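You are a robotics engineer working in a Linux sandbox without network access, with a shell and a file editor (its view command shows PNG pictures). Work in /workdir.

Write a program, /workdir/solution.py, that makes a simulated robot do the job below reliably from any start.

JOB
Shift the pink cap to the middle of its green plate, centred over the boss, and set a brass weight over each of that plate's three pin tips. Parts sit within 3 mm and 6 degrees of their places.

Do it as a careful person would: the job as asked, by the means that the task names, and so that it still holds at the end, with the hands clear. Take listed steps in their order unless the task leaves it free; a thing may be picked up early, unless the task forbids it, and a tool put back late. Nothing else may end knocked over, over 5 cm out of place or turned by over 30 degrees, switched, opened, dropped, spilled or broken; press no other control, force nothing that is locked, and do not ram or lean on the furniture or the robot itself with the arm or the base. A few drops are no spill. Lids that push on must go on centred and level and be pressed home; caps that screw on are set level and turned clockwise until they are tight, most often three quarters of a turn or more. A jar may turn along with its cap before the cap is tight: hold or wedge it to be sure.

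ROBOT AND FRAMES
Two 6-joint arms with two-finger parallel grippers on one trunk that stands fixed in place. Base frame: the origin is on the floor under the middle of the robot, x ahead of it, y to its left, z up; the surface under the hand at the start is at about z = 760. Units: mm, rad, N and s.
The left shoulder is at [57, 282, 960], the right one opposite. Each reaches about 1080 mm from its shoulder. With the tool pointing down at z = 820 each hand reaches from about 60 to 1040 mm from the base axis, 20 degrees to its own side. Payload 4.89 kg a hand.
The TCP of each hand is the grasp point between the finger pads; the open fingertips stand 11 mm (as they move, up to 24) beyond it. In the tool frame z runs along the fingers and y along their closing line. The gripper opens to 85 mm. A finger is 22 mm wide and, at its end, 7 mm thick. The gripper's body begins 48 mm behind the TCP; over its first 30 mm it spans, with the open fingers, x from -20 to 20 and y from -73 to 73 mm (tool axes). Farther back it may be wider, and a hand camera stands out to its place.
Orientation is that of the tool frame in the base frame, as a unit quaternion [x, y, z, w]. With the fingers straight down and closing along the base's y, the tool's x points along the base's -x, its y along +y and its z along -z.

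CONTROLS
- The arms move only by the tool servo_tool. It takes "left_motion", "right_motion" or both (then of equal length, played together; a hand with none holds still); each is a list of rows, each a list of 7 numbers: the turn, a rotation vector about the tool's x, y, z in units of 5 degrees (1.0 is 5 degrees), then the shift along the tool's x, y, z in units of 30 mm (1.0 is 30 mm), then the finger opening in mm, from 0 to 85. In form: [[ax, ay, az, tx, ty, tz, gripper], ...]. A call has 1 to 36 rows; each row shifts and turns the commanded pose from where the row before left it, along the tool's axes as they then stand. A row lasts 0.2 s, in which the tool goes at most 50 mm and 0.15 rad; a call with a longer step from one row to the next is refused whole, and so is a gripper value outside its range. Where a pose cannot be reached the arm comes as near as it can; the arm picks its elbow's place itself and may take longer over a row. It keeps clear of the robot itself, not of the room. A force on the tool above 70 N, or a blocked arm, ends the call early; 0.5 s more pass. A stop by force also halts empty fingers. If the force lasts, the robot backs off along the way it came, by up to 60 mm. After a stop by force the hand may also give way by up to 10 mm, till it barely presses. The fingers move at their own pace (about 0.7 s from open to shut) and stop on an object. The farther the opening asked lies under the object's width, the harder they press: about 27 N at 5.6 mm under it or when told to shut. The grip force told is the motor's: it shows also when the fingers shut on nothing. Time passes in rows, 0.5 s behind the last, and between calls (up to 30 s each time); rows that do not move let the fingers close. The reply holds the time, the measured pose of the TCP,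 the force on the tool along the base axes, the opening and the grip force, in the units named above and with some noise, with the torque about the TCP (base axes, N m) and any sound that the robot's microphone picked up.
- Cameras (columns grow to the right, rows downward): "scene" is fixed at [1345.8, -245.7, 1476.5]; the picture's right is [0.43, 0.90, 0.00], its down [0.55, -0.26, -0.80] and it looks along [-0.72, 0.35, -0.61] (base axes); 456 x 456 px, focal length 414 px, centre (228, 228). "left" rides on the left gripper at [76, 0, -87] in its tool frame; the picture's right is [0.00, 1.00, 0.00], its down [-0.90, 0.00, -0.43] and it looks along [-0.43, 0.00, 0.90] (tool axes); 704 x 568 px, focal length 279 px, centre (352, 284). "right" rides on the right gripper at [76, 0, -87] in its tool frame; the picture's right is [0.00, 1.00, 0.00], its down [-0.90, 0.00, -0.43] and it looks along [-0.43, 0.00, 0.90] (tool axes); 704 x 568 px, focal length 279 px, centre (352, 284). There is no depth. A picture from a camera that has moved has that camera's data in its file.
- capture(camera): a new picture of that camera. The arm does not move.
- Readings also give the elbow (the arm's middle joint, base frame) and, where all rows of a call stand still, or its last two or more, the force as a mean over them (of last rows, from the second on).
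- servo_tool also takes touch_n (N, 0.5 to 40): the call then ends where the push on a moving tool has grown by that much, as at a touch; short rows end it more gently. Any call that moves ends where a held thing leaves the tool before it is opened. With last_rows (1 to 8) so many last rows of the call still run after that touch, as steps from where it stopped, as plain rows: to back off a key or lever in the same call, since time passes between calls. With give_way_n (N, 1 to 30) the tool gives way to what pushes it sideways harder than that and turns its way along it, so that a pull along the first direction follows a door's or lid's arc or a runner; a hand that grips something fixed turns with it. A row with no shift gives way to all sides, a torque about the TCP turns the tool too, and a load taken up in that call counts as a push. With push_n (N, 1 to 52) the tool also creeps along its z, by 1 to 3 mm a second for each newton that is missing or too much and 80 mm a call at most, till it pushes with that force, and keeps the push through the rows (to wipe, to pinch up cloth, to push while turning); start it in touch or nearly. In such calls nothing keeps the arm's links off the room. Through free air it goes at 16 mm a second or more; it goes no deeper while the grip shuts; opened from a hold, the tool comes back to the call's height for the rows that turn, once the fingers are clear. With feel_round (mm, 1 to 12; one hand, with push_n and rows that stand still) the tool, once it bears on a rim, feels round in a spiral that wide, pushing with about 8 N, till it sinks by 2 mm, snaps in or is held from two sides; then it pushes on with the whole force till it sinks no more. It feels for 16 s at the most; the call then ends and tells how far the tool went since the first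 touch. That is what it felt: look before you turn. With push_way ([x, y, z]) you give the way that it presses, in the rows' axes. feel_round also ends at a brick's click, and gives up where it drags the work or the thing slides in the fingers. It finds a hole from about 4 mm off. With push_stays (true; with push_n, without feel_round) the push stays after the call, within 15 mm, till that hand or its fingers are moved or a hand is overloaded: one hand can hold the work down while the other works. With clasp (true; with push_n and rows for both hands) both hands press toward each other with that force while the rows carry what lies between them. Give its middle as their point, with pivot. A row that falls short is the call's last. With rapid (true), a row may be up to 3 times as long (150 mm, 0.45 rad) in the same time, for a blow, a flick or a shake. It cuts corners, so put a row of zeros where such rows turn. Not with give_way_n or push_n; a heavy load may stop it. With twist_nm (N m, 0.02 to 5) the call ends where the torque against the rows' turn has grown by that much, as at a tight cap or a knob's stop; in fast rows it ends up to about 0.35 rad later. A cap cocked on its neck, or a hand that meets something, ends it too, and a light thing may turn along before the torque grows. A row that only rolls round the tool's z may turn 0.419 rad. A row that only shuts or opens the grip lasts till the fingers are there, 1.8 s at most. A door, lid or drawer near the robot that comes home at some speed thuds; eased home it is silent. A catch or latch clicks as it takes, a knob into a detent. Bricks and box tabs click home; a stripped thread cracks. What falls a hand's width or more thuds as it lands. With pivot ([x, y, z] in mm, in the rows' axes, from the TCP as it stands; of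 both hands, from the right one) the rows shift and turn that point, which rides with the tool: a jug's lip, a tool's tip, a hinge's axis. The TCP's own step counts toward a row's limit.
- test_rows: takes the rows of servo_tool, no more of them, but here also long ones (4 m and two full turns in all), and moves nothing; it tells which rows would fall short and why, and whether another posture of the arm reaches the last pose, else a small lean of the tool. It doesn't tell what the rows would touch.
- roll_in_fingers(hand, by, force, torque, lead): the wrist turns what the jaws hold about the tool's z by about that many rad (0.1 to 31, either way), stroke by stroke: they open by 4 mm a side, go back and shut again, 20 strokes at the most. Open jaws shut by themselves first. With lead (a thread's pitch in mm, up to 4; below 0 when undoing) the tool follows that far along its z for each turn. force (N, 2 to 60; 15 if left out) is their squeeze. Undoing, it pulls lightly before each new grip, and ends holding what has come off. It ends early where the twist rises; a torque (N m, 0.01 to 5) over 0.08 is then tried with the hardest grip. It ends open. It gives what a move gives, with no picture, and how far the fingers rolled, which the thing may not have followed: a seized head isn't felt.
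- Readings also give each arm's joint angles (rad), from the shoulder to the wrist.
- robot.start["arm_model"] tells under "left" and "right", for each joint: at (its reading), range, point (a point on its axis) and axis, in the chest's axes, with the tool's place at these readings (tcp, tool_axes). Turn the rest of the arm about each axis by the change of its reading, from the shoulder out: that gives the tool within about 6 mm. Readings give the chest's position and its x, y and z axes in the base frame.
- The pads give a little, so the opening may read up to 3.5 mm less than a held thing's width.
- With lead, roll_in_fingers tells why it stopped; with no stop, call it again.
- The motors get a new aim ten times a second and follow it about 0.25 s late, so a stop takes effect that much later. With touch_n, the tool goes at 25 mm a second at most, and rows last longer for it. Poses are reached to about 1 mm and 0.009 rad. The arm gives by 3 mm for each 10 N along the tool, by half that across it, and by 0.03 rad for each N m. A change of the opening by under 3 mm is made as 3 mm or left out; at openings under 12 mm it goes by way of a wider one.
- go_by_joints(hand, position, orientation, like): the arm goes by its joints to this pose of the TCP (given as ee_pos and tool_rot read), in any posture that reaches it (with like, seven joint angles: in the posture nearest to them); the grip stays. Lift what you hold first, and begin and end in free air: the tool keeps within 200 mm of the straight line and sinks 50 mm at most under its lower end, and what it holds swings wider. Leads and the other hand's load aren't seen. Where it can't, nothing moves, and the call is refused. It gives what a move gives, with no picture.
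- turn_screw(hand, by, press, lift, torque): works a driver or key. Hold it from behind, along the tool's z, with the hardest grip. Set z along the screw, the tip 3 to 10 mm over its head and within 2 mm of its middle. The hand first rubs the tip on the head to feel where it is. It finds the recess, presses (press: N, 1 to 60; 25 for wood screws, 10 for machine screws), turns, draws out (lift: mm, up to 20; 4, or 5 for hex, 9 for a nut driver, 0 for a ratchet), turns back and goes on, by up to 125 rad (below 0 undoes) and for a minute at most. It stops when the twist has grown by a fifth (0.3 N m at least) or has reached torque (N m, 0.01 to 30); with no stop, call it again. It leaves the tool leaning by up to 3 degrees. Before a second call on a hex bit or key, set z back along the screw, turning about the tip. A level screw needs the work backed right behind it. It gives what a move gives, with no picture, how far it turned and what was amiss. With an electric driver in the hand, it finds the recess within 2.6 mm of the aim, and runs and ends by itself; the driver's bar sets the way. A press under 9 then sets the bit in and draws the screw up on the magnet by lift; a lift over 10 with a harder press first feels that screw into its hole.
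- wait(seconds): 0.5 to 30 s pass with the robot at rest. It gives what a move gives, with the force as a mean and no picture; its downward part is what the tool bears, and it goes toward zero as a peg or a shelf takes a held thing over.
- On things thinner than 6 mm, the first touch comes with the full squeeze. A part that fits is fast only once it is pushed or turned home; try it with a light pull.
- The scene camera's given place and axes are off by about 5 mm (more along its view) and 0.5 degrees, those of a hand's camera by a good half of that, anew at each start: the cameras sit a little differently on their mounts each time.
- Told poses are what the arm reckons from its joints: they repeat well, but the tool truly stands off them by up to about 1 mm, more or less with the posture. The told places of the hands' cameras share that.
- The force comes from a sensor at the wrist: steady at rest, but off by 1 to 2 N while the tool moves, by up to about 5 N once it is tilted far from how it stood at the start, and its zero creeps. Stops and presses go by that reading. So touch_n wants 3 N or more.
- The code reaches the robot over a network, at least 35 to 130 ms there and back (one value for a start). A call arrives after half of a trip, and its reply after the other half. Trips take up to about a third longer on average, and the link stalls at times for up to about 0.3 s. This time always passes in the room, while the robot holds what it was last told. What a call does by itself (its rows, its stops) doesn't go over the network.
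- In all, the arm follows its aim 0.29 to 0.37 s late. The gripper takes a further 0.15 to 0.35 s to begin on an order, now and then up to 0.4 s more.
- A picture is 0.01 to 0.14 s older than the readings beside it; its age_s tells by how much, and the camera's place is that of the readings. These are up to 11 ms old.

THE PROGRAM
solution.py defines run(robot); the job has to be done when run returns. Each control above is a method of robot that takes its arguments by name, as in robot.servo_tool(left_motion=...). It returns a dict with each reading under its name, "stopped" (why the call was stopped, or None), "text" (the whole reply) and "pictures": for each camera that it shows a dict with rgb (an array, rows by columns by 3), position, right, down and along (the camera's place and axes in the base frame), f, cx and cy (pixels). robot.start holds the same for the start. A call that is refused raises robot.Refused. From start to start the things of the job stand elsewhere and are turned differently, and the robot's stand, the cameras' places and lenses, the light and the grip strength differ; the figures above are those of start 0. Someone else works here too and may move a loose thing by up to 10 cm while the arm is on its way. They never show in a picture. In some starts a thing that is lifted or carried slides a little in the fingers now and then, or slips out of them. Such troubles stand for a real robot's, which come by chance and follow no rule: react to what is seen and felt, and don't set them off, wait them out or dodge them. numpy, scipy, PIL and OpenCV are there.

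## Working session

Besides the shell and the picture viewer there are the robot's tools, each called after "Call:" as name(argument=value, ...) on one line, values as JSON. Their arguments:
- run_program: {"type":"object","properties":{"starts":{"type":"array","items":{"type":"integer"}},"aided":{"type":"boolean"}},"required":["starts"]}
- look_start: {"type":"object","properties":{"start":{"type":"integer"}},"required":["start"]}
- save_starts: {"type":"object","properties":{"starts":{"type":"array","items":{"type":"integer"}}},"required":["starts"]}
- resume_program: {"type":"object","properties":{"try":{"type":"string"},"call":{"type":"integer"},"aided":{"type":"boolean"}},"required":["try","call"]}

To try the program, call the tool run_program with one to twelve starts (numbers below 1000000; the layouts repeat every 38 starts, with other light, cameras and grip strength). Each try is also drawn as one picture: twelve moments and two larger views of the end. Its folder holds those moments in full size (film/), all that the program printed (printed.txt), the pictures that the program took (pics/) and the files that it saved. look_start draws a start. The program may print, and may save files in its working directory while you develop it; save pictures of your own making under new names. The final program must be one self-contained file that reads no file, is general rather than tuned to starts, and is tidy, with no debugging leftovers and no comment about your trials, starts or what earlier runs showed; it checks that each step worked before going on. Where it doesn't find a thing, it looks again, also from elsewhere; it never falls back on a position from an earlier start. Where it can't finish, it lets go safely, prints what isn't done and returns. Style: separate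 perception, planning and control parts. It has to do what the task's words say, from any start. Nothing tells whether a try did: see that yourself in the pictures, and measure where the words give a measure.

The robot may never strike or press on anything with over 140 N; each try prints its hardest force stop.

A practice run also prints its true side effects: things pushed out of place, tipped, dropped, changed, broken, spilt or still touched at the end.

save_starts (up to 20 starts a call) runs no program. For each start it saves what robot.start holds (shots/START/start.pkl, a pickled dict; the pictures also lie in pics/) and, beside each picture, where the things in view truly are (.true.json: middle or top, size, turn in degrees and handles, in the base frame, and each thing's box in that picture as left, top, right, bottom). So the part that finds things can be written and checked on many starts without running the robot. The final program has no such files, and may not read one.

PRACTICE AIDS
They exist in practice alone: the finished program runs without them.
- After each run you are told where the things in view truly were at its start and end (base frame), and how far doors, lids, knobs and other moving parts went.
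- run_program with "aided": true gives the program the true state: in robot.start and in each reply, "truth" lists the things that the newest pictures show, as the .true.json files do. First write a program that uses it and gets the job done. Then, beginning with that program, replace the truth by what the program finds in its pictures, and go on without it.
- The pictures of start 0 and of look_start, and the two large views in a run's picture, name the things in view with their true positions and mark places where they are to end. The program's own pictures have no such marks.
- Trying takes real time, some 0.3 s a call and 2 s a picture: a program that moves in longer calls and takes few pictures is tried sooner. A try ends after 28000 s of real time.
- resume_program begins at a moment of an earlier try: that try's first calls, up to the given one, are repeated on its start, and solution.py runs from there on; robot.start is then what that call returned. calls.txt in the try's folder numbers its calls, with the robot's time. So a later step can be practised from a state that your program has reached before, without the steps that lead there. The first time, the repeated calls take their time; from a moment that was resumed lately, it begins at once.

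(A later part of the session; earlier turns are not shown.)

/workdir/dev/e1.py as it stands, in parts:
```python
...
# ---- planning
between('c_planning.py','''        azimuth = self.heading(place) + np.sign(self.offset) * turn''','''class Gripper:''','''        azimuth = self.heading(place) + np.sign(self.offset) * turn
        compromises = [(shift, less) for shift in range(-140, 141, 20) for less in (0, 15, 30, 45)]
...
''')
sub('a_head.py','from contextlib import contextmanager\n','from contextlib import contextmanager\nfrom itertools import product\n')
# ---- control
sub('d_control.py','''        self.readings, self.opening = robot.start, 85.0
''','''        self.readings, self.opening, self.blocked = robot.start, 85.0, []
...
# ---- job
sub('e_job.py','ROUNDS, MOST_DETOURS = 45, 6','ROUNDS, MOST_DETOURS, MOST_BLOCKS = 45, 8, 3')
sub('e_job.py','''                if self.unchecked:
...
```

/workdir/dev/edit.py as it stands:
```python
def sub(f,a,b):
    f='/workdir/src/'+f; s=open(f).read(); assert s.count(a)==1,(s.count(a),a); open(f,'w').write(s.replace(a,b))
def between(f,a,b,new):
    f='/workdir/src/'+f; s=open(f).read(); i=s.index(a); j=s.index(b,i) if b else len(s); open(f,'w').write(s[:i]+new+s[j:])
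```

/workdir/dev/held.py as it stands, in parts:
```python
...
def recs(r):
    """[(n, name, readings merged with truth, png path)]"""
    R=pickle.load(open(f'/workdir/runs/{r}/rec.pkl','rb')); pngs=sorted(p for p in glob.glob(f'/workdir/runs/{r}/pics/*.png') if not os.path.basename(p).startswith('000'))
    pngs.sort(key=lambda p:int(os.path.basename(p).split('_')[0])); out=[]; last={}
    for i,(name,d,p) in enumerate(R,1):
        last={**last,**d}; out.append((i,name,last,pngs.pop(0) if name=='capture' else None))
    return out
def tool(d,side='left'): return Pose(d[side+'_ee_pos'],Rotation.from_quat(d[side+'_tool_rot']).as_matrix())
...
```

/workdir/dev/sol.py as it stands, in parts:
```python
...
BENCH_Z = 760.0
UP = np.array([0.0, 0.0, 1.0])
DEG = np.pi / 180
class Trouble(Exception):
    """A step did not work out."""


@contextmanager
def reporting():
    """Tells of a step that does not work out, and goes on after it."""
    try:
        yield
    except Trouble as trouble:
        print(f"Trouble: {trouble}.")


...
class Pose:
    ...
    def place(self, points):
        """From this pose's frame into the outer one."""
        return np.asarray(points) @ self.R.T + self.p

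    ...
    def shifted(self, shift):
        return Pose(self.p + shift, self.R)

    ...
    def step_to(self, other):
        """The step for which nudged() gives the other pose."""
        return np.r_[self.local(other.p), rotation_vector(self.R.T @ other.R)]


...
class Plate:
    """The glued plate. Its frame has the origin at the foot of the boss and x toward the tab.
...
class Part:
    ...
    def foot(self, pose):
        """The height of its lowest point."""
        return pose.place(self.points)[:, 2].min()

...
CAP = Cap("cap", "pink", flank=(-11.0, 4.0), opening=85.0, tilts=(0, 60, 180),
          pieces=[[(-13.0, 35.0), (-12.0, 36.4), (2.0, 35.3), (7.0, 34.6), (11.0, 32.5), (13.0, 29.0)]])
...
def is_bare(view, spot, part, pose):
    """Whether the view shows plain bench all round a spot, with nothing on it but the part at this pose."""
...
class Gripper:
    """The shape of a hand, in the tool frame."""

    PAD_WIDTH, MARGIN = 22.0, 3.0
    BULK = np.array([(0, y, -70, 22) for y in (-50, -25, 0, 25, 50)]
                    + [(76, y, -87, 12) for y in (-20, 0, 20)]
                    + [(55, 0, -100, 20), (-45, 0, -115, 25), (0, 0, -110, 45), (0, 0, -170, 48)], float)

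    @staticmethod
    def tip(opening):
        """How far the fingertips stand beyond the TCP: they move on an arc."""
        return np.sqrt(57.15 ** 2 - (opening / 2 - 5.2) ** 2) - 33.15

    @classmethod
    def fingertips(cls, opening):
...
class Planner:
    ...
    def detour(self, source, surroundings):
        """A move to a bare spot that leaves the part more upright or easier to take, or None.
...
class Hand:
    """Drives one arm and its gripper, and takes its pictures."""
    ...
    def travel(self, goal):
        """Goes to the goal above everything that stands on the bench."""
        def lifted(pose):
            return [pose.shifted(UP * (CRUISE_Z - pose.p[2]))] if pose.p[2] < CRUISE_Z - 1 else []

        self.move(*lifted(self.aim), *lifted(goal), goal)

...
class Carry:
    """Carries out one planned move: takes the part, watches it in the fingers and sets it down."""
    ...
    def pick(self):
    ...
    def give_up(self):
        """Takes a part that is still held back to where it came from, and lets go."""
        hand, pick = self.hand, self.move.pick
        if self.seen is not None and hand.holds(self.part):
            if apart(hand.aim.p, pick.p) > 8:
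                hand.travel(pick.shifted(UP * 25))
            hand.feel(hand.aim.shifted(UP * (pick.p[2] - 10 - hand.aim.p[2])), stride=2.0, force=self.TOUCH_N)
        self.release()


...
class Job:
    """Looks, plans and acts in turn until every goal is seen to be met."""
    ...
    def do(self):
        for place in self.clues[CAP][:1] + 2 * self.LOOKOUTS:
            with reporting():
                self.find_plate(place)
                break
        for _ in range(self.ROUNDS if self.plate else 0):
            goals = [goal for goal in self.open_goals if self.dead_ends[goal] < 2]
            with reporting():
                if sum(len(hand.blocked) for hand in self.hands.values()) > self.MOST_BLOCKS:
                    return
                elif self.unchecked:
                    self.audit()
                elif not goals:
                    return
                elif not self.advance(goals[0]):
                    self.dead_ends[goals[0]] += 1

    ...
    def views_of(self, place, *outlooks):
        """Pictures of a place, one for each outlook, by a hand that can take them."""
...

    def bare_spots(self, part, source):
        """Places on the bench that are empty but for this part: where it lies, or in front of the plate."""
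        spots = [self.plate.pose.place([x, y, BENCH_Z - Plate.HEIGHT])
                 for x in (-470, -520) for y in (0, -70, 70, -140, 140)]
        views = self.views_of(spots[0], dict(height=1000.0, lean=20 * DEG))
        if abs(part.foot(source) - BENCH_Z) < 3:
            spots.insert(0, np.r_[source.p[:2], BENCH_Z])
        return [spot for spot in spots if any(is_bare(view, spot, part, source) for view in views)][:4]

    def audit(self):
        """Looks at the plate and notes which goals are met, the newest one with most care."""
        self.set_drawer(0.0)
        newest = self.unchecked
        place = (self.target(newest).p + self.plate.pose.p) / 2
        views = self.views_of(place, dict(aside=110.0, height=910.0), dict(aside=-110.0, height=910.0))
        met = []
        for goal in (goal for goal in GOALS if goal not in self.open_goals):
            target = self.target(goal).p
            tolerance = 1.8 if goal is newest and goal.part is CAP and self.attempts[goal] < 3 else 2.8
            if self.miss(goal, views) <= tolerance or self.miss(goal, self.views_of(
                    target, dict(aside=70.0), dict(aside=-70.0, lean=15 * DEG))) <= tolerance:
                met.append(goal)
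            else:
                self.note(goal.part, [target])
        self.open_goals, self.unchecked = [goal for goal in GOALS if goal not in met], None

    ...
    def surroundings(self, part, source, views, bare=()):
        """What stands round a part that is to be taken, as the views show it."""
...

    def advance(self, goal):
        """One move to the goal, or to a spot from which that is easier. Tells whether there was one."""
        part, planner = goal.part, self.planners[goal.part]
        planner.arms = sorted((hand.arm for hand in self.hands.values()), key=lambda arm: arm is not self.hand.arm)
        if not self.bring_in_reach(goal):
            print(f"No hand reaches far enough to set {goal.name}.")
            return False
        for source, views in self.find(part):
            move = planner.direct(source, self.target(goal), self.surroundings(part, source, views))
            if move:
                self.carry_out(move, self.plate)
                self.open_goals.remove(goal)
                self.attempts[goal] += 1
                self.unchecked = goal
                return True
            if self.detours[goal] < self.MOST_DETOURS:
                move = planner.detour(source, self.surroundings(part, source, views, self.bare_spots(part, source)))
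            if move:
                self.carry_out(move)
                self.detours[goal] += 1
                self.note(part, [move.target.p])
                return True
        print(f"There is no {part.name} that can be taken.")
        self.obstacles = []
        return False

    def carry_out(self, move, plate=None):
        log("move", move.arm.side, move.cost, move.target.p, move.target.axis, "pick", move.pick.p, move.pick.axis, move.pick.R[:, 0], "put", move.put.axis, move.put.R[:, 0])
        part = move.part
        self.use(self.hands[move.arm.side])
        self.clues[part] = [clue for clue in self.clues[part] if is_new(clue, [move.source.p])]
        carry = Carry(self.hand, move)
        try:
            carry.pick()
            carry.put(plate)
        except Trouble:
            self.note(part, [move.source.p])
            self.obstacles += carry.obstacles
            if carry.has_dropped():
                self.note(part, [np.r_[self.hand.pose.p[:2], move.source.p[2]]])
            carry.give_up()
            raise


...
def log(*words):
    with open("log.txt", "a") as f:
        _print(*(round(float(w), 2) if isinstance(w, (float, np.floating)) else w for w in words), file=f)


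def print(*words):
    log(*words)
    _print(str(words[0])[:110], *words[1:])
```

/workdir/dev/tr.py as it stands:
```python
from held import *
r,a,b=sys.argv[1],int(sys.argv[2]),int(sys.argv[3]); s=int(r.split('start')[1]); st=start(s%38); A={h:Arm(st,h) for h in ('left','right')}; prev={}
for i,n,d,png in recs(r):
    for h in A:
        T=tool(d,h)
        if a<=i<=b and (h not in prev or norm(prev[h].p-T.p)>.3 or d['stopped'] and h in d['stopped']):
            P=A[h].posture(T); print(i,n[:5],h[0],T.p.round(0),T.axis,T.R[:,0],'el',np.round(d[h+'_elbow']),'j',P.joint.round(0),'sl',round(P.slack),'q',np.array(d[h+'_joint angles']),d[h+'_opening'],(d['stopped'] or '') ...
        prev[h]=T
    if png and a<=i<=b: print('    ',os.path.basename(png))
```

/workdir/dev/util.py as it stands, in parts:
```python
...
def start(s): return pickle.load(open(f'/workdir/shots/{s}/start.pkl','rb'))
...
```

```bash
cd /workdir; for s in 15 36; do cut -c1-200 runs/018_start$s/log.txt; echo; done
```

```text
calibrated left 4 [982.01 123.41 801.17] 808 [-2.43 -2.48  5.73]
inspect cap [759.08 118.26 776.  ] [757.44 114.97 780.  ] [756.45 115.61 772.87] [-0.27 -0.01 -0.96] 1.01
TAU 60
move left 3.13 [512.13  52.63 797.52] [-0.43  0.75  0.5 ] pick [752.5  115.43 782.22] [ 0.63  0.03 -0.77] [-0.77 -0.04 -0.63] put [-0.45  0.78 -0.42] [-0.21  0.37  0.91]
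pick cap [-2.17 -0.01  1.03] held [ 2.1   1.94 12.25] planned [ 1.19 -0.09 11.12] 72.8 31.4
  before [([727.0, 119.0, 773.0], 180)] [-1.0, 0.7, -0.2]
  after [([727.0, 119.0, 773.0], 180)] [-1.1, 0.6, 0.2]
Trouble: stopped in row 6 (left hand): the held thing left the tool; the commanded pose is now the measured one.
inspect cap [702.4   91.8  772.87] [728.92 118.79 780.  ] [728.39 118.4  773.19] [ 0. -0. -1.] 0.97
TAU 65
move left 4.61 [512.13  52.63 798.06] [-0.45  0.78  0.42] pick [731.09 112.85 785.69] [-0.31  0.64 -0.71] [ 0.31 -0.64 -0.71] put [-0.47  0.81 -0.34] [-0.17  0.3   0.94]
pick cap [-1.8   2.1  -0.99] held [ 5.15 -0.54 14.48] planned [ 6.37 -0.69 11.31] 73.2 31.0
slid [ 1.47 -0.17  2.07] 0.02
put cap True [ 0.38 -0.56 -1.11] slack 51.04
  before [([514.0, 51.0, 798.0], 65)] [1.5, 2.2, 0.0]
  after [([530.0, 26.0, 773.0], 0)] [1.7, 2.4, -1.2]
inspect cap [512.13  52.63 798.06] [530.04  25.78 772.  ] [529.8   25.96 772.21] [ 0. -0.  1.] 0.96
no move
Not done: the cap over the boss; a weight over the far corner pin; a weight over the pin of the far side; a weight over the near corner pin.

calibrated left 4 [880.97 223.76 801.78] 882 [ 0.56 -1.1   0.05]
inspect cap [801.35  38.37 776.  ] [795.49  41.39 780.  ] [796.32  41.52 774.54] [ 0.02  0.05 -1.  ] 0.99
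move left 1.22 [410.98 226.43 773.  ] [ 0.  0. -1.] pick [795.79  39.69 785.57] [ 0.06  0.21 -0.97] [-0.26 -0.94 -0.22] put [-0.12  0.12 -0.98] [ 0.71 -0.68 -0.17]
pick cap [ 0.42 -0.76 -0.17] held [ 0.91  0.46 12.9 ] planned [-0.    0.61 11.32] 71.6 26.6
slid [-1.4   1.61 -1.41] 0.06
put cap True [-0.34  0.26  0.59] slack 480.43
  before [([413.0, 225.0, 774.0], 177)] [0.1, 0.0, 0.3]
  after [([412.0, 225.0, 773.0], 180)] [0.3, -0.2, 0.1]
inspect cap [410.98 226.43 773.  ] [415.65 219.41 784.  ] [411.94 224.82 773.31] [-0. -0. -1.] 0.8
TAU 60
move left 4.57 [411.94 224.82 797.52] [-0.43  0.75  0.5 ] pick [414.08 218.24 785.25] [-0.24  0.73 -0.64] [ 0.2  -0.61 -0.77] put [-0.47  0.81 -0.34] [-0.17  0.3   0.94]
pick cap [-1.06  1.52 -0.62] held [ 2.87 -0.07 15.6 ] planned [ 5.82 -0.54 11.63] 72.0 26.3
slid [ 1.23 -1.85  4.23] 0.07
put cap True [ 0.67  0.52 -0.86] slack 249.78
  before [([414.0, 225.0, 798.0], 60)] [1.8, 1.8, 1.7]
  after [([420.0, 199.0, 773.0], 0)] [1.3, 1.8, 0.2]
inspect cap [411.94 224.82 797.52] [424.22 195.42 772.  ] [420.13 198.77 772.44] [-0. -0.  1.] 0.83
move left 6.71 [410.98 226.43 794.32] [-0.45 -0.78 -0.42] pick [422.3  205.45 782.23] [-0.27 -0.82 -0.5 ] [-0.15 -0.48  0.87] put [ 0.41  0.71 -0.57] [-0.29 -0.5  -0.82]
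pick cap [ 0.37  0.78 -0.47] held [-5.22  0.35 10.42] planned [-4.54  0.11 11.73] 72.7 26.4
slid [0.69 0.84 0.14] 0.01
put cap True [0.1  0.22 2.39] slack 485.98
  before [([411.0, 226.0, 796.0], 115)] [3.2, -0.7, 2.4]
  after [([371.0, 189.0, 773.0], 180)] [2.9, -0.7, 1.7]
inspect cap [410.98 226.43 794.32] [374.29 188.82 784.  ] [370.17 189.04 773.66] [-0. -0. -1.] 0.8
TAU 65
move left 3.62 [370.17 189.04 798.06] [-0.45  0.78  0.42] pick [373.82 196.51 784.25] [-0.38 -0.78 -0.5 ] [-0.22 -0.45  0.87] put [-0.41  0.71 -0.57] [ 0.29 -0.5  -0.82]
pick cap [1.6  0.35 0.4 ] held [-4.26  0.17 12.19] planned [-4.52  1.29 13.36] 73.3 26.2
slid [-3.39  5.63 -1.37] 0.02
put cap True [-0.12 -0.16 -1.28] slack 296.62
  before [([373.0, 184.0, 798.0], 65)] [1.5, 2.1, 0.9]
  after [([376.0, 178.0, 773.0], 0)] [1.6, 2.4, 0.1]
inspect cap [370.17 189.04 798.06] [379.75 174.36 772.  ] [376.21 177.89 772.57] [-0.  0.  1.] 0.86
move left 7.63 [360.98 226.72 794.32] [-0.45 -0.78 -0.42] pick [377.01 173.35 783.39] [-0.13  0.75 -0.64] [ 0.11 -0.63 -0.77] put [ 0.36  0.84 -0.42] [0.29 0.32 0.9 ]
  before [([376.0, 178.0, 773.0], 0)] [1.8, 0.8, 0.6]
  after [([376.0, 178.0, 773.0], 0)] [2.0, 0.6, 0.6]
Trouble: the fingers met something on their way down to the cap.
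inspect cap [376.21 177.89 772.57] [377.01 175.03 772.  ] [376.13 177.84 772.52] [-0.  0.  1.] 0.85
move left 6.78 [410.98 226.43 794.32] [-0.45 -0.78 -0.42] pick [379.21 184.16 782.32] [-0.38 -0.78 -0.5 ] [-0.22 -0.45  0.87] put [ 0.41  0.71 -0.57] [-0.29 -0.5  -0.82]
pick cap [ 0.56  0.69 -0.14] held [-6.08  0.46 12.36] planned [-4.54  0.2  11.73] 73.3 25.9
slid [-0.33 -0.64  0.72] 0.0
put cap True [0.52 0.43 2.85] slack 485.67
  before [([411.0, 226.0, 796.0], 115)] [3.2, 0.0, 2.6]
  after [([387.0, 192.0, 773.0], 180)] [2.7, -0.2, 2.1]
inspect cap [410.98 226.43 794.32] [394.68 189.59 784.  ] [386.33 191.73 773.65] [-0. -0. -1.] 0.8
TAU 70
move left 3.46 [386.33 191.73 798.31] [-0.47  0.81  0.34] pick [389.97 199.2  784.23] [-0.38 -0.78 -0.5 ] [-0.22 -0.45  0.87] put [-0.38  0.66 -0.64] [ 0.32 -0.56 -0.77]
pick cap [1.27 0.58 0.48] held [-4.04  0.23 11.76] planned [-4.49  0.88 13.42] 73.3 26.5
slid [-3.22  5.3  -1.97] 0.02
put cap True [ 0.02 -0.22 -1.67] slack 307.39
  before [([389.0, 187.0, 798.0], 70)] [1.7, 1.3, 1.1]
  after [([355.0, 263.0, 773.0], 180)] [1.6, 1.0, 0.4]
inspect cap [386.33 191.73 798.31] [354.51 262.37 780.  ] [355.17 263.51 773.88] [-0.   -0.04 -1.  ] 0.96
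TAU 75
move left 3.12 [355.17 263.51 798.27] [-0.48  0.84  0.26] pick [355.91 259.99 784.43] [-0.13  0.66 -0.74] [ 0.13 -0.73 -0.68] put [-0.43  0.75 -0.5 ] [-0.25  0.43  0.87]
pick cap [-0.51 -0.06  0.69] held [6.78 0.99 7.67] planned [ 4.5  -0.51 10.18] 72.0 26.1
slid [-0.41 -0.43  2.11] 0.13
put cap True [ 0.06 -0.05  3.2 ] slack 353.68
  before [([355.0, 265.0, 799.0], 77)] [2.1, 1.2, 0.3]
  after [([315.0, 319.0, 773.0], 180)] [2.4, 1.6, -0.1]
inspect cap [355.17 263.51 798.27] [317.18 318.01 780.  ] [313.79 320.12 773.31] [ 0. -0. -1.] 0.91
Not done: the cap over the boss; a weight over the far corner pin; a weight over the pin of the far side; a weight over the near corner pin.
```

```bash
cd /workdir/dev; python - <<'E'
from held import *
for i,n,d,png in recs('018_start36'):
    T=tool(d)
    if 115<i<140 and (n!='capture'): print(i,T.p,T.axis,np.round(d['left_contact_force'],1),np.round(d['left_wrist_torque'],2),d['left_opening'],(d['stopped'] or '')[:60])
    elif 115<i<140: print(i,png[-14:],[(t['centre'],t['tilt']) for t in d['truth'] if t['name']=='pink cap'])
E
```

```text
116 [378.7 183.1 827.5] [-0.38 -0.78 -0.5 ] [-0.8 -1.  -0.2] [-0.08  0.06  0.05] 85.1 
117 s/143_left.png [([376.0, 178.0, 773.0], 0)]
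118 [379.6 184.  782.8] [-0.38 -0.78 -0.5 ] [ 0.  -1.8 -0.9] [-0.08  0.17 -0.08] 85.1 
119 [379.6 184.  782.9] [-0.38 -0.78 -0.5 ] [-0.5 -1.4 -0.8] [-0.1   0.12  0.  ] 73.3 
120 s/146_left.png [([377.0, 178.0, 773.0], 0)]
121 [379.2 183.8 812.5] [-0.38 -0.78 -0.5 ] [-1.4 -1.6 -1.7] [-0.16  0.08  0.06] 73.3 
122 [403.3 213.5 816.5] [ 0.41  0.71 -0.58] [ 3.  -0.8  1.3] [0.04 0.3  0.43] 73.3 
123 s/150_left.png [([410.0, 225.0, 814.0], 115)]
124 [405.1 214.4 804. ] [ 0.41  0.71 -0.58] [ 2.8 -0.5  2.1] [-0.08  0.32  0.38] 73.3 
125 [404.8 214.5 798. ] [ 0.41  0.71 -0.57] [3.2 0.  2.6] [-0.05  0.28  0.34] 73.3 stopped in row 8 (left hand): the force on the tool changed 
126 s/153_left.png [([411.0, 226.0, 796.0], 115)]
127 [404.7 214.5 798. ] [ 0.41  0.71 -0.57] [ 2.7 -0.2  2.1] [-0.08  0.31  0.34] 85.1 
128 s/155_left.png [([387.0, 192.0, 773.0], 180)]
129 [404.7 214.5 798. ] [ 0.41  0.71 -0.57] [2.9 0.1 2. ] [-0.1   0.31  0.35] 85.1 
130 [404.7 214.5 837.8] [ 0.41  0.71 -0.57] [ 2.2 -0.6  1.9] [-0.03  0.25  0.31] 85.1 
131 [451.4 349.6 892.2] [-0.  0. -1.] [ 0.3 -0.7  0.4] [0.1  0.04 0.01] 85.1 
132 s/160_left.png [([387.0, 192.0, 773.0], 180)]
133 [316.3 149.5 892. ] [-0.21  0.17 -0.96] [0.4 0.5 0. ] [-0.05  0.06  0.02] 85.1 
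134 s/162_left.png [([387.0, 192.0, 773.0], 180)]
135 [376.4 256.1 999.9] [ 0.06 -0.05 -1.  ] [ 0.3 -0.7  0.2] [0.09 0.04 0.02] 85.1 
136 s/164_left.png [([387.0, 192.0, 773.0], 180)]
137 [389.4 199.3 829. ] [-0.38 -0.78 -0.5 ] [-0.4 -1.6 -0.5] [-0.04  0.11 -0.04] 85.1 
138 s/166_left.png [([387.0, 192.0, 773.0], 180)]
139 [390.9 199.6 783.7] [-0.38 -0.78 -0.5 ] [-0.5 -1.2 -0.7] [-0.09  0.1   0.  ] 85.1 
```

```bash
cd /workdir/dev; python - <<'E'
from held import *
for i,n,d,png in recs('018_start36'):
    T=tool(d)
    if 96<i<112 and (n!='capture'): print(i,T.p,T.axis,np.round(d['left_contact_force'],1),np.round(d['left_wrist_torque'],2),d['left_opening'],(d['stopped'] or '')[:60])
    elif 96<i<112: print(i,png[-14:],[(t['centre'],t['tilt']) for t in d['truth'] if t['name']=='pink cap'])
import subprocess
E
python tr.py 018_start36 100 106
```

```text
97 s/120_left.png [([376.0, 178.0, 773.0], 0)]
98 [284.4 121.4 892.1] [-0.18  0.18 -0.97] [0.9 0.4 0.1] [-0.04  0.12  0.02] 85.1 
99 s/122_left.png [([376.0, 178.0, 773.0], 0)]
100 [376.2 256.7 999.7] [ 0.07 -0.06 -1.  ] [-0.4 -0.6  0.5] [ 0.07 -0.05  0.02] 85.1 
101 s/124_left.png [([376.0, 178.0, 773.0], 0)]
102 [377.  173.7 828.1] [-0.13  0.75 -0.64] [1.5 0.8 0.4] [-0.05  0.11  0.19] 85.1 
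103 s/127_left.png [([376.0, 178.0, 773.0], 0)]
104 [377.1 173.8 796.2] [-0.13  0.75 -0.64] [1.8 0.8 0.6] [-0.07  0.13  0.21] 85.1 stopped in row 9 (left hand): the force on the tool changed 
105 s/129_left.png [([376.0, 178.0, 773.0], 0)]
106 [377.2 173.8 796.3] [-0.13  0.75 -0.64] [2.  0.6 0.6] [-0.05  0.14  0.22] 85.1 
107 s/131_left.png [([376.0, 178.0, 773.0], 0)]
108 [377.2 173.8 796.3] [-0.13  0.75 -0.64] [2.  0.9 0.3] [-0.04  0.15  0.22] 85.1 
109 [377.1 173.1 836.5] [-0.13  0.75 -0.64] [1.2 1.2 0.6] [-0.1   0.09  0.15] 85.1 
110 [435.1 291.7 892.3] [ 0. -0. -1.] [-0.2 -0.6 -0.1] [ 0.08 -0.04  0.  ] 85.1 
111 s/136_left.png [([376.0, 178.0, 773.0], 0)]
100 servo l [ 376.  257. 1000.] [ 0.07 -0.06 -1.  ] [ 0.77 -0.63  0.09] el [-107.  422. 1351.] j [ 260.  275. 1234.] sl 473 q [ 0.05 -0.4   0.    2.28  1.94  1.52  2.51] 85.1 
     124_left.png
102 servo l [377. 174. 828.] [-0.13  0.75 -0.64] [ 0.11 -0.63 -0.76] el [ 211.  298. 1338.] j [ 348.   37. 1049.] sl 348 q [0.64 0.47 0.   1.92 1.69 2.12 2.59] 85.1 
     127_left.png
104 servo l [377. 174. 796.] [-0.13  0.75 -0.64] [ 0.11 -0.64 -0.76] el [ 229.  284. 1325.] j [ 348.   37. 1018.] sl 353 q [0.64 0.54 0.   1.94 1.76 2.12 2.59] 85.1 stopped in row 9 (left hand): the force on the tool changed by as much as w
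     129_left.png
```

```bash
cd /workdir; ls runs/018_start36/film | head -30; python - <<'E'
import cv2,glob
f=sorted(glob.glob('runs/018_start36/film/*.png')); print([cv2.imread(x).shape for x in f[:2]])
E
```

```text
00_0s.png
01_25s.png
02_51s.png
03_71s.png
04_93s.png
05_125s.png
06_160s.png
07_196s.png
08_232s.png
09_280s.png
10_330s.png
11_380s.png
[(400, 640, 3), (400, 640, 3)]
```

View /workdir/runs/018_start36/film.png

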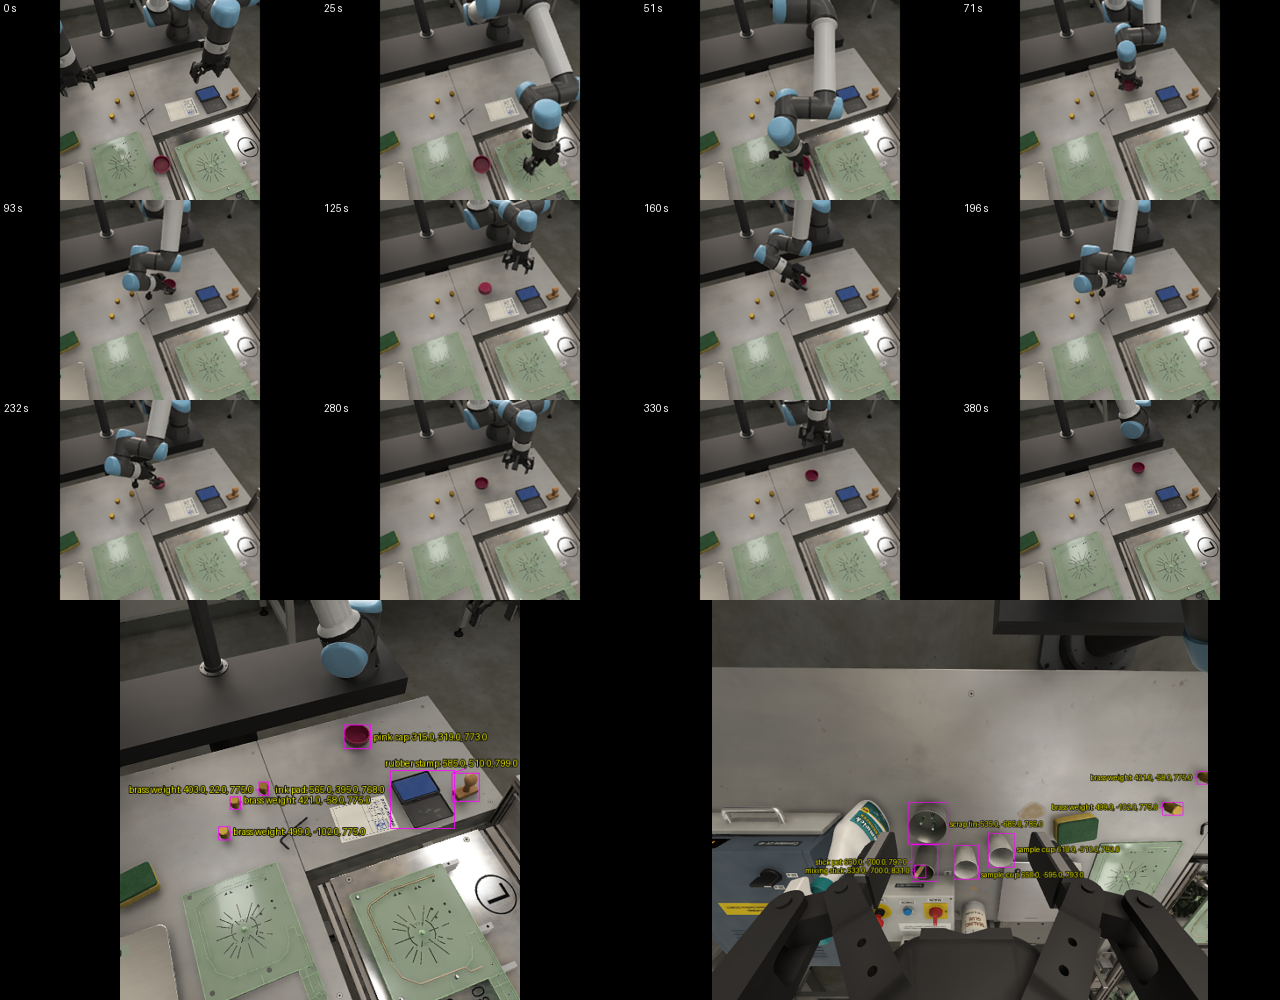

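```bash
cd /workdir; python - <<'E'
import cv2,glob,numpy as np
f=sorted(glob.glob('runs/018_start36/film/*.png'))
ims=[cv2.resize(cv2.imread(f[i])[60:240,200:420],None,fx=3,fy=3,interpolation=cv2.INTER_CUBIC) for i in (4,7)]
cv2.imwrite('/tmp/a.png',np.hstack(ims))
E
```

```text
(no output)
```

View /tmp/a.png

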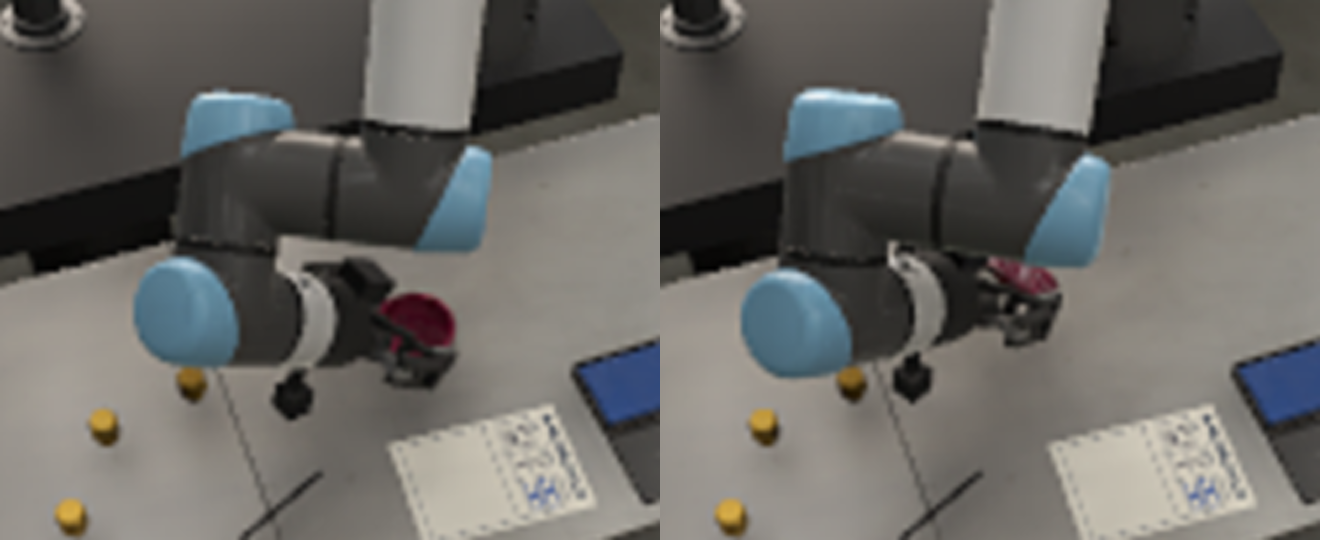

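```bash
cd /workdir/dev; python - <<'E'
from edit import *
sub('c_planning.py','''                    + [(76, y, -87, 12) for y in (-20, 0, 20)]
''','''                    + [(x, y, z, 12) for x, z in ((76, -87), (88, -112)) for y in (-20, 0, 20)]
''')
sub('a_head.py','''    """A step did not work out."""

''','''    """A step did not work out."""


TROUBLES = (Trouble, ValueError, cv2.error)  # the last two come from fits to unusable pictures

''')
sub('a_head.py','except Trouble as trouble','except TROUBLES as trouble')
sub('e_job.py','        except Trouble:\n','        except TROUBLES:\n')
sub('d_control.py','''                hand.travel(pick.shifted(UP * 25))
''','''                with reporting():
                    hand.travel(pick.shifted(UP * 25))
''')
between('e_job.py','    def bare_spots(self, part, source):','    def audit','')
sub('e_job.py','''            if self.detours[goal] < self.MOST_DETOURS:
                move = planner.detour(source, self.surroundings(part, source, views, self.bare_spots(part, source)))
''','''            move = self.detours[goal] < self.MOST_DETOURS and self.detour(part, source, views)
''')
sub('e_job.py','''    def advance(self, goal):''','''    def detour(self, part, source, views):
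        """Looks for bare bench, where the part lies and in front of the plate, and plans a move to it."""
        spots = [self.plate.pose.place([x, y, BENCH_Z - Plate.HEIGHT])
                 for x in (-470, -520) for y in (0, -70, 70, -140, 140)]
        wide = self.views_of(spots[0], dict(height=1000.0, lean=20 * DEG))
        if abs(part.foot(source) - BENCH_Z) < 3:
            spots.insert(0, np.r_[source.p[:2], BENCH_Z])
        bare = [spot for spot in spots if any(is_bare(view, spot, part, source) for view in wide)][:4]
        return self.planners[part].detour(source, self.surroundings(part, source, views + wide, bare))

    def advance(self, goal):''')
E
sh build.sh; cat > x5.py <<'E'


_job_run = run
def run(robot):
    rng = np.random.default_rng(int(abs(sum(robot.start["left_ee_pos"])) * 10) + SEED)
    state = dict(armed=None, dropped=Counter(), job=None)
    play, put, advance = Hand._play, Carry.put, Job.advance
    def _advance(self, goal):
        state["goal"] = goal
        return advance(self, goal)
    def _put(self, plate=None):
        goal = state["goal"]
        if plate and not state["dropped"][goal] and rng.random() < (0.4 if goal.part is CAP else 0.8):
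            state["armed"] = rng.uniform(0.0, 1.0)
        state["dropped"][goal] += bool(plate)
        return put(self, plate)
    def _play(self, poses, **options):
        if state["armed"] is None:
            return play(self, poses, **options)
        k, state["armed"] = int(state["armed"] * (len(poses) - 3)), None
        rows, aim = [], self.aim
        for i, pose in enumerate((poses + [poses[-1]] * 3)[:min(k + 4, 36)]):
            step, aim = aim.step_to(pose), pose
            rows.append([*np.r_[step[3:] / (5 * DEG), step[:3] / 30].tolist(), self.opening + 14 * (i >= k)])
        robot.servo_tool(**{f"{self.side}_motion": rows}); self.aim = aim
        play(self, [aim] * 4)
        out = robot.capture(camera="scene")
        log("DROP at", aim.p, [(t["name"][:1], t["centre"], t["tilt"]) for t in out.get("truth", []) if t["name"] in ("pink cap", "brass weight")])
        return "the held thing left the tool (test)"
    Hand._play, Carry.put, Job.advance = _play, _put, _advance
    _job_run(robot)
SEED = 0
E
cd ..; cat dev/sol.py dev/x5.py dev/hook.py > solution.py; cat > dev/fin.py <<'E'
import sys,glob,re,os,json
from util import *
# final truth check from the run's own report
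for d in sorted(sum((glob.glob(f'/workdir/runs/{r}*') for r in sys.argv[1:]),[])): print(d,os.listdir(d))
E
cd dev; python fin.py 018_start15
```

```text
/workdir/runs/018_start15 ['log.txt', 'film', 'calls.txt', 'solution.py', 'rec.pkl', 'printed.txt', 'pics', 'film.png']
```

Call:
run_program(starts=[0,1,3,5,7,9], aided=true)

```text
start 0: the program ran to its end; ended at 447 s after 209 calls; force stops 0; side effects: none; picture: runs/019_start0/film.png
truly, at the start (base frame, mm): pink cap middle [881.0, 155.0, 817.0], turned -122.0 degrees; brass weight middle [495.0, -73.0, 775.0], turned 57.0 degrees; brass weight middle [646.0, -151.0, 775.0], turned -170.0 degrees; brass weight middle [559.0, 4.0, 775.0], turned 143.0 degrees; sponge middle [660.0, -320.0, 776.0]; batch card middle [665.0, 235.0, 760.0], its own corners [[608.0, 165.0, 760.0], [712.0, 157.0, 760.0], [723.0, 305.0, 760.0], [618.0, 312.0, 760.0]], 100% lying open; ink pad middle [665.0, 395.0, 768.0], turned -90.0 degrees; bench scale tare button middle [801.0, -446.0, 779.0], slid to -0.0 (shut 0.0, open 2.0); sample cup middle [710.0, -510.0, 793.0], turned -90.0 degrees; bench scale middle [900.0, -375.0, 769.0], turned -90.0 degrees; blank left-hand green plate middle [873.0, -111.0, 767.0], turned -88.0 degrees; rubber stamp middle [685.0, 510.0, 799.0], turned -85.0 degrees; hex key middle [650.0, 65.0, 762.0], turned -65.0 degrees; sample cup middle [750.0, -595.0, 793.0], turned -90.0 degrees; glue pump middle [967.0, -565.0, 934.0], slid to -0.0 (shut 0.0, open 13.0)
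truly, at the end (base frame, mm): pink cap middle [982.0, 225.0, 815.0], turned -92.0 degrees; brass weight middle [1078.0, 248.0, 817.0], turned 44.0 degrees; brass weight middle [1079.0, 131.0, 817.0], turned -126.0 degrees; brass weight middle [867.0, 130.0, 817.0], turned 168.0 degrees; scrap tin middle [635.0, -685.0, 785.0], turned -90.0 degrees
truly, parts that move: bench scale tare button slides from 0 (shut) to 2 (open) mm: -0 at the start, -0 to -0 on the way, -0 at the end; glue pump slides from 0 (shut) to 13 (open) mm: -0 at the start, -0 to -0 on the way, -0 at the end; short fixture drawer slides from 0 (shut) to 420 (open) mm: 0 at the start, 0 to 0 on the way, 0 at the end
Trouble: the held thing left the tool (test).
Trouble: the held thing left the tool (test).
Trouble: stopped in row 8 (left hand): the held thing left the tool; the commanded pose is now the measured on
Done: the cap and the three weights are in place.

start 1: the program ran to its end; ended at 466 s after 222 calls; force stops 0; side effects: none; picture: runs/019_start1/film.png
truly, at the start (base frame, mm): pink cap middle [789.0, 224.0, 817.0], turned -162.0 degrees; brass weight middle [523.0, -94.0, 775.0], turned -66.0 degrees; brass weight middle [497.0, 29.0, 775.0], turned -144.0 degrees; brass weight middle [548.0, -27.0, 775.0], turned -146.0 degrees; batch card middle [565.0, 285.0, 760.0], its own corners [[507.0, 215.0, 760.0], [612.0, 208.0, 760.0], [623.0, 355.0, 760.0], [518.0, 362.0, 760.0]], 100% lying open; ink pad middle [565.0, 445.0, 768.0], turned -90.0 degrees; hex key middle [550.0, 115.0, 762.0], turned -65.0 degrees; sponge middle [560.0, -270.0, 776.0]; rubber stamp middle [585.0, 560.0, 799.0], turned -85.0 degrees; glued left-hand green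 plate middle [916.0, 277.0, 805.0], turned -90.0 degrees; blank left-hand green plate middle [773.0, -61.0, 767.0], turned -88.0 degrees
truly, at the end (base frame, mm): pink cap middle [881.0, 272.0, 815.0], turned -137.0 degrees; brass weight middle [978.0, 298.0, 817.0], turned 8.0 degrees; brass weight middle [978.0, 181.0, 817.0], turned -124.0 degrees; brass weight middle [767.0, 181.0, 817.0], turned -35.0 degrees; scrap tin middle [535.0, -635.0, 785.0], turned -90.0 degrees; mixing stick middle [633.0, -650.0, 831.0], turned -90.0 degrees; rubber stamp middle [585.0, 560.0, 799.0], turned -85.0 degrees; ink pad middle [565.0, 445.0, 768.0], turned -90.0 degrees; sample cup middle [610.0, -460.0, 793.0], turned -90.0 degrees; stick pot middle [650.0, -650.0, 797.0], turned -90.0 degrees; sample cup middle [650.0, -545.0, 793.0], turned -90.0 degrees
truly, parts that move: short fixture drawer slides from 0 (shut) to 420 (open) mm: 0 at the start, 0 to 0 on the way, 0 at the end; bench scale tare button slides from 0 (shut) to 2 (open) mm: -0 at the start, -0 to -0 on the way, -0 at the end
Trouble: the weight is no longer where it was seen.
Trouble: the held thing left the tool (test).
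Trouble: the held thing left the tool (test).
Trouble: the held thing left the tool (test).
Done: the cap and the three weights are in place.

start 3: the program ran to its end; ended at 514 s after 226 calls; force stops 0; side effects: none; picture: runs/019_start3/film.png
truly, at the start (base frame, mm): pink cap middle [828.0, 228.0, 817.0], turned -92.0 degrees; brass weight middle [568.0, -80.0, 775.0], turned 177.0 degrees; brass weight middle [566.0, -16.0, 775.0], turned 122.0 degrees; brass weight middle [559.0, -127.0, 775.0], turned -115.0 degrees; batch card middle [615.0, 285.0, 760.0], its own corners [[557.0, 215.0, 760.0], [662.0, 208.0, 760.0], [673.0, 355.0, 760.0], [568.0, 362.0, 760.0]], 100% lying open; sponge middle [610.0, -270.0, 776.0]; hex key middle [600.0, 115.0, 762.0], turned -65.0 degrees; ink pad middle [615.0, 445.0, 768.0], turned -90.0 degrees; rubber stamp middle [635.0, 560.0, 799.0], turned -85.0 degrees
truly, at the end (base frame, mm): pink cap middle [931.0, 273.0, 815.0], turned -80.0 degrees; brass weight middle [1028.0, 298.0, 817.0], turned -147.0 degrees; brass weight middle [1029.0, 181.0, 817.0], turned 154.0 degrees; brass weight middle [817.0, 181.0, 817.0], turned 54.0 degrees; scrap tin middle [585.0, -635.0, 785.0], turned -90.0 degrees; rubber stamp middle [635.0, 560.0, 799.0], turned -85.0 degrees; mixing stick middle [683.0, -650.0, 831.0], turned -90.0 degrees; ink pad middle [615.0, 445.0, 768.0], turned -90.0 degrees
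truly, parts that move: short fixture drawer slides from 0 (shut) to 420 (open) mm: 0 at the start, 0 to 0 on the way, 0 at the end; bench scale tare button slides from 0 (shut) to 2 (open) mm: -0 at the start, -0 to -0 on the way, -0 at the end
Trouble: stopped in row 8 (left hand): the held thing left the tool; the commanded pose is now the measured on
Trouble: the held thing left the tool (test).
Trouble: the right hand did not get where it was sent.
Trouble: the right hand did not get where it was sent.
Trouble: the held thing left the tool (test).
Trouble: stopped in row 24 (left hand): the held thing left the tool; the commanded pose is now the measured o
Done: the cap and the three weights are in place.

start 5: the program ran to its end; ended at 1136 s after 432 calls; force stops 0; side effects: none; picture: runs/019_start5/film.png
truly, at the start (base frame, mm): pink cap middle [821.0, 133.0, 817.0], turned 167.0 degrees; brass weight middle [570.0, -230.0, 775.0], turned 162.0 degrees; brass weight middle [453.0, -263.0, 775.0], turned -114.0 degrees; brass weight middle [527.0, -278.0, 775.0], turned -121.0 degrees; batch card middle [615.0, 135.0, 760.0], its own corners [[558.0, 65.0, 760.0], [662.0, 57.0, 760.0], [673.0, 205.0, 760.0], [568.0, 212.0, 760.0]], 100% lying open; sponge middle [610.0, -420.0, 776.0]; ink pad middle [615.0, 295.0, 768.0], turned -90.0 degrees; hex key middle [600.0, -35.0, 762.0], turned -65.0 degrees; sample cup middle [660.0, -610.0, 793.0], turned -90.0 degrees; bench scale tare button middle [751.0, -546.0, 779.0], slid to -0.0 (shut 0.0, open 2.0); rubber stamp middle [635.0, 410.0, 799.0], turned -85.0 degrees; bench scale middle [850.0, -475.0, 769.0], turned -90.0 degrees; blank left-hand green plate middle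 [823.0, -211.0, 767.0], turned -88.0 degrees; glued left-hand green plate middle [967.0, 126.0, 805.0], turned -90.0 degrees; sample cup middle [700.0, -695.0, 793.0], turned -90.0 degrees
truly, at the end (base frame, mm): pink cap middle [931.0, 124.0, 815.0], turned 164.0 degrees; brass weight middle [432.0, -285.0, 772.0], turned -48.0 degrees; brass weight middle [775.0, -55.0, 772.0], turned 111.0 degrees; scrap tin middle [585.0, -785.0, 785.0], turned -90.0 degrees; sample cup middle [660.0, -610.0, 793.0], turned -90.0 degrees
truly, parts that move: bench scale tare button slides from 0 (shut) to 2 (open) mm: -0 at the start, -0 to -0 on the way, -0 at the end; short fixture drawer slides from 0 (shut) to 420 (open) mm: 0 at the start, 0 to 0 on the way, 0 at the end
ing left the tool (test).
Trouble: stopped in row 5 (left hand): the held thing left the tool; the commanded pose is now the measured on
Trouble: stopped in row 22 (left hand): the held thing left the tool; the commanded pose is now the measured o
Trouble: stopped in row 19 (left hand): the held thing left the tool; the commanded pose is now the measured o
Trouble: the weight does not come to rest at its place.
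Trouble: stopped in row 8 (left hand): the held thing left the tool; the commanded pose is now the measured on
Trouble: the left hand did not get where it was sent.
Trouble: the left hand did not get where it was sent.
Trouble: the left hand did not get where it was sent.
Trouble: the left hand did not get where it was sent.
Trouble: the left hand did not get where it was sent.
Trouble: the left hand did not get where it was sent.
Trouble: the left hand did not get where it was sent.
Trouble: the left hand did not get where it was sent.
Trouble: the left hand did not get where it was sent.
Trouble: the left hand did not get where it was sent.
Trouble: the left hand did not get where it was sent.
Trouble: the left hand did not get where it was sent.
Trouble: the left hand did not get where it was sent.
Trouble: the left hand did not get where it was sent.
Trouble: the left hand did not get where it was sent.
Trouble: the left hand did not get where it was sent.
Trouble: the left hand did not get where it was sent.
Trouble: the left hand did not get where it was sent.
Trouble: the left hand did not get where it was sent.
Trouble: the left hand did not get where it was sent.
Trouble: the left hand did not get where it was sent.
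Trouble: the left hand did not get where it was sent.
Trouble: the left hand did not get where it was sent.
Trouble: the left hand did not get where it was sent.
Trouble: the left hand did not get where it was sent.
Trouble: the left hand did not get where it was sent.
Trouble: the left hand did not get where it was sent.
Trouble: the left hand did not get where it was sent.
Trouble: the left hand did not get where it was sent.
Trouble: the left hand did not get where it was sent.
Trouble: the left hand did not get where it was sent.
Trouble: the left hand did not get where it was sent.
Trouble: the left hand did not get where it was sent.
Trouble: the left hand did not get where it was sent.
Trouble: the left hand did not get where it was sent.
Not done: a weight over the pin of the far side; a weight over the near corner pin.

start 7: the program ran to its end; ended at 516 s after 285 calls; force stops 0; side effects: hold weight on the floor; picture: runs/019_start7/film.png
truly, at the start (base frame, mm): pink cap middle [852.0, 55.0, 816.0], turned 148.0 degrees; brass weight middle [487.0, -134.0, 775.0], turned 112.0 degrees; brass weight middle [665.0, -57.0, 775.0], turned 57.0 degrees; brass weight middle [448.0, -241.0, 775.0], turned 143.0 degrees; sponge middle [560.0, -420.0, 776.0]; blank left-hand green plate middle [773.0, -211.0, 767.0], turned -88.0 degrees; batch card middle [565.0, 135.0, 760.0], its own corners [[508.0, 65.0, 760.0], [612.0, 57.0, 760.0], [623.0, 205.0, 760.0], [518.0, 212.0, 760.0]], 100% lying open; hex key middle [550.0, -35.0, 762.0], turned -65.0 degrees; ink pad middle [565.0, 295.0, 768.0], turned -90.0 degrees; bench scale tare button middle [701.0, -546.0, 779.0], slid to -0.0 (shut 0.0, open 2.0); bench scale middle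 [800.0, -475.0, 769.0], turned -90.0 degrees; sample cup middle [610.0, -610.0, 793.0], turned -90.0 degrees; rubber stamp middle [585.0, 410.0, 799.0], turned -85.0 degrees
truly, at the end (base frame, mm): pink cap middle [881.0, 123.0, 815.0], turned 169.0 degrees; brass weight middle [978.0, 148.0, 817.0], turned 160.0 degrees; brass weight middle [978.0, 30.0, 817.0], turned 69.0 degrees; sample cup middle [610.0, -610.0, 793.0], turned -90.0 degrees; scrap tin middle [535.0, -785.0, 785.0], turned -90.0 degrees; sponge middle [560.0, -420.0, 776.0]; sample cup middle [650.0, -695.0, 793.0], turned -90.0 degrees; rubber stamp middle [585.0, 410.0, 799.0], turned -85.0 degrees
truly, parts that move: bench scale tare button slides from 0 (shut) to 2 (open) mm: -0 at the start, -0 to -0 on the way, -0 at the end; short fixture drawer slides from 0 (shut) to 420 (open) mm: 0 at the start, 0 to 0 on the way, 0 at the end; glue pump slides from 0 (shut) to 13 (open) mm: -0 at the start, -0 to -0 on the way, -0 at the end
Trouble: the held thing left the tool (test).
Trouble: the held thing left the tool (test).
Trouble: the held thing left the tool (test).
Trouble: the held thing left the tool (test).
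There is no weight that can be taken.
There is no weight that can be taken.
Not done: a weight over the near corner pin.

start 9: the program ran to its end; ended at 661 s after 303 calls; force stops 0; side effects: none; picture: runs/019_start9/film.png
truly, at the start (base frame, mm): pink cap middle [783.0, 151.0, 817.0], turned 152.0 degrees; brass weight middle [549.0, -195.0, 775.0], turned -47.0 degrees; brass weight middle [540.0, -108.0, 775.0], turned 149.0 degrees; brass weight middle [430.0, -72.0, 775.0], turned 168.0 degrees; batch card middle [565.0, 185.0, 760.0], its own corners [[508.0, 115.0, 760.0], [612.0, 107.0, 760.0], [623.0, 255.0, 760.0], [518.0, 262.0, 760.0]], 100% lying open; sponge middle [560.0, -370.0, 776.0]; ink pad middle [565.0, 345.0, 768.0], turned -90.0 degrees; rubber stamp middle [585.0, 460.0, 799.0], turned -85.0 degrees; hex key middle [550.0, 15.0, 762.0], turned -65.0 degrees; blank left-hand green plate middle [773.0, -161.0, 767.0], turned -88.0 degrees; bench scale tare button middle [701.0, -496.0, 779.0], slid to -0.0 (shut 0.0, open 2.0); sample cup middle [610.0, -560.0, 793.0], turned -90.0 degrees; bench scale middle [800.0, -425.0, 769.0], turned -90.0 degrees; glued left-hand green plate middle [917.0, 176.0, 805.0], turned -90.0 degrees
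truly, at the end (base frame, mm): pink cap middle [882.0, 174.0, 815.0], turned 152.0 degrees; brass weight middle [937.0, 189.0, 814.0], turned 76.0 degrees; brass weight middle [978.0, 80.0, 817.0], turned -158.0 degrees; brass weight middle [979.0, 198.0, 817.0], turned -160.0 degrees; scrap tin middle [535.0, -735.0, 785.0], turned -90.0 degrees; sample cup middle [610.0, -560.0, 793.0], turned -90.0 degrees; mixing stick middle [633.0, -750.0, 831.0], turned -90.0 degrees; rubber stamp middle [585.0, 460.0, 799.0], turned -85.0 degrees; sample cup middle [650.0, -645.0, 793.0], turned -90.0 degrees; stick pot middle [650.0, -750.0, 797.0], turned -90.0 degrees; sponge middle [560.0, -370.0, 776.0]
truly, parts that move: bench scale tare button slides from 0 (shut) to 2 (open) mm: -0 at the start, -0 to -0 on the way, -0 at the end; short fixture drawer slides from 0 (shut) to 420 (open) mm: 0 at the start, 0 to 0 on the way, 0 at the end
Trouble: stopped in row 7 (left hand): the held thing left the tool; the commanded pose is now the measured on
Trouble: the held thing left the tool (test).
Trouble: stopped in row 7 (left hand): the held thing left the tool; the commanded pose is now the measured on
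Trouble: stopped in row 7 (left hand): the held thing left the tool; the commanded pose is now the measured on
There is no weight that can be taken.
There is no weight that can be taken.
Not done: a weight over the near corner pin.
```

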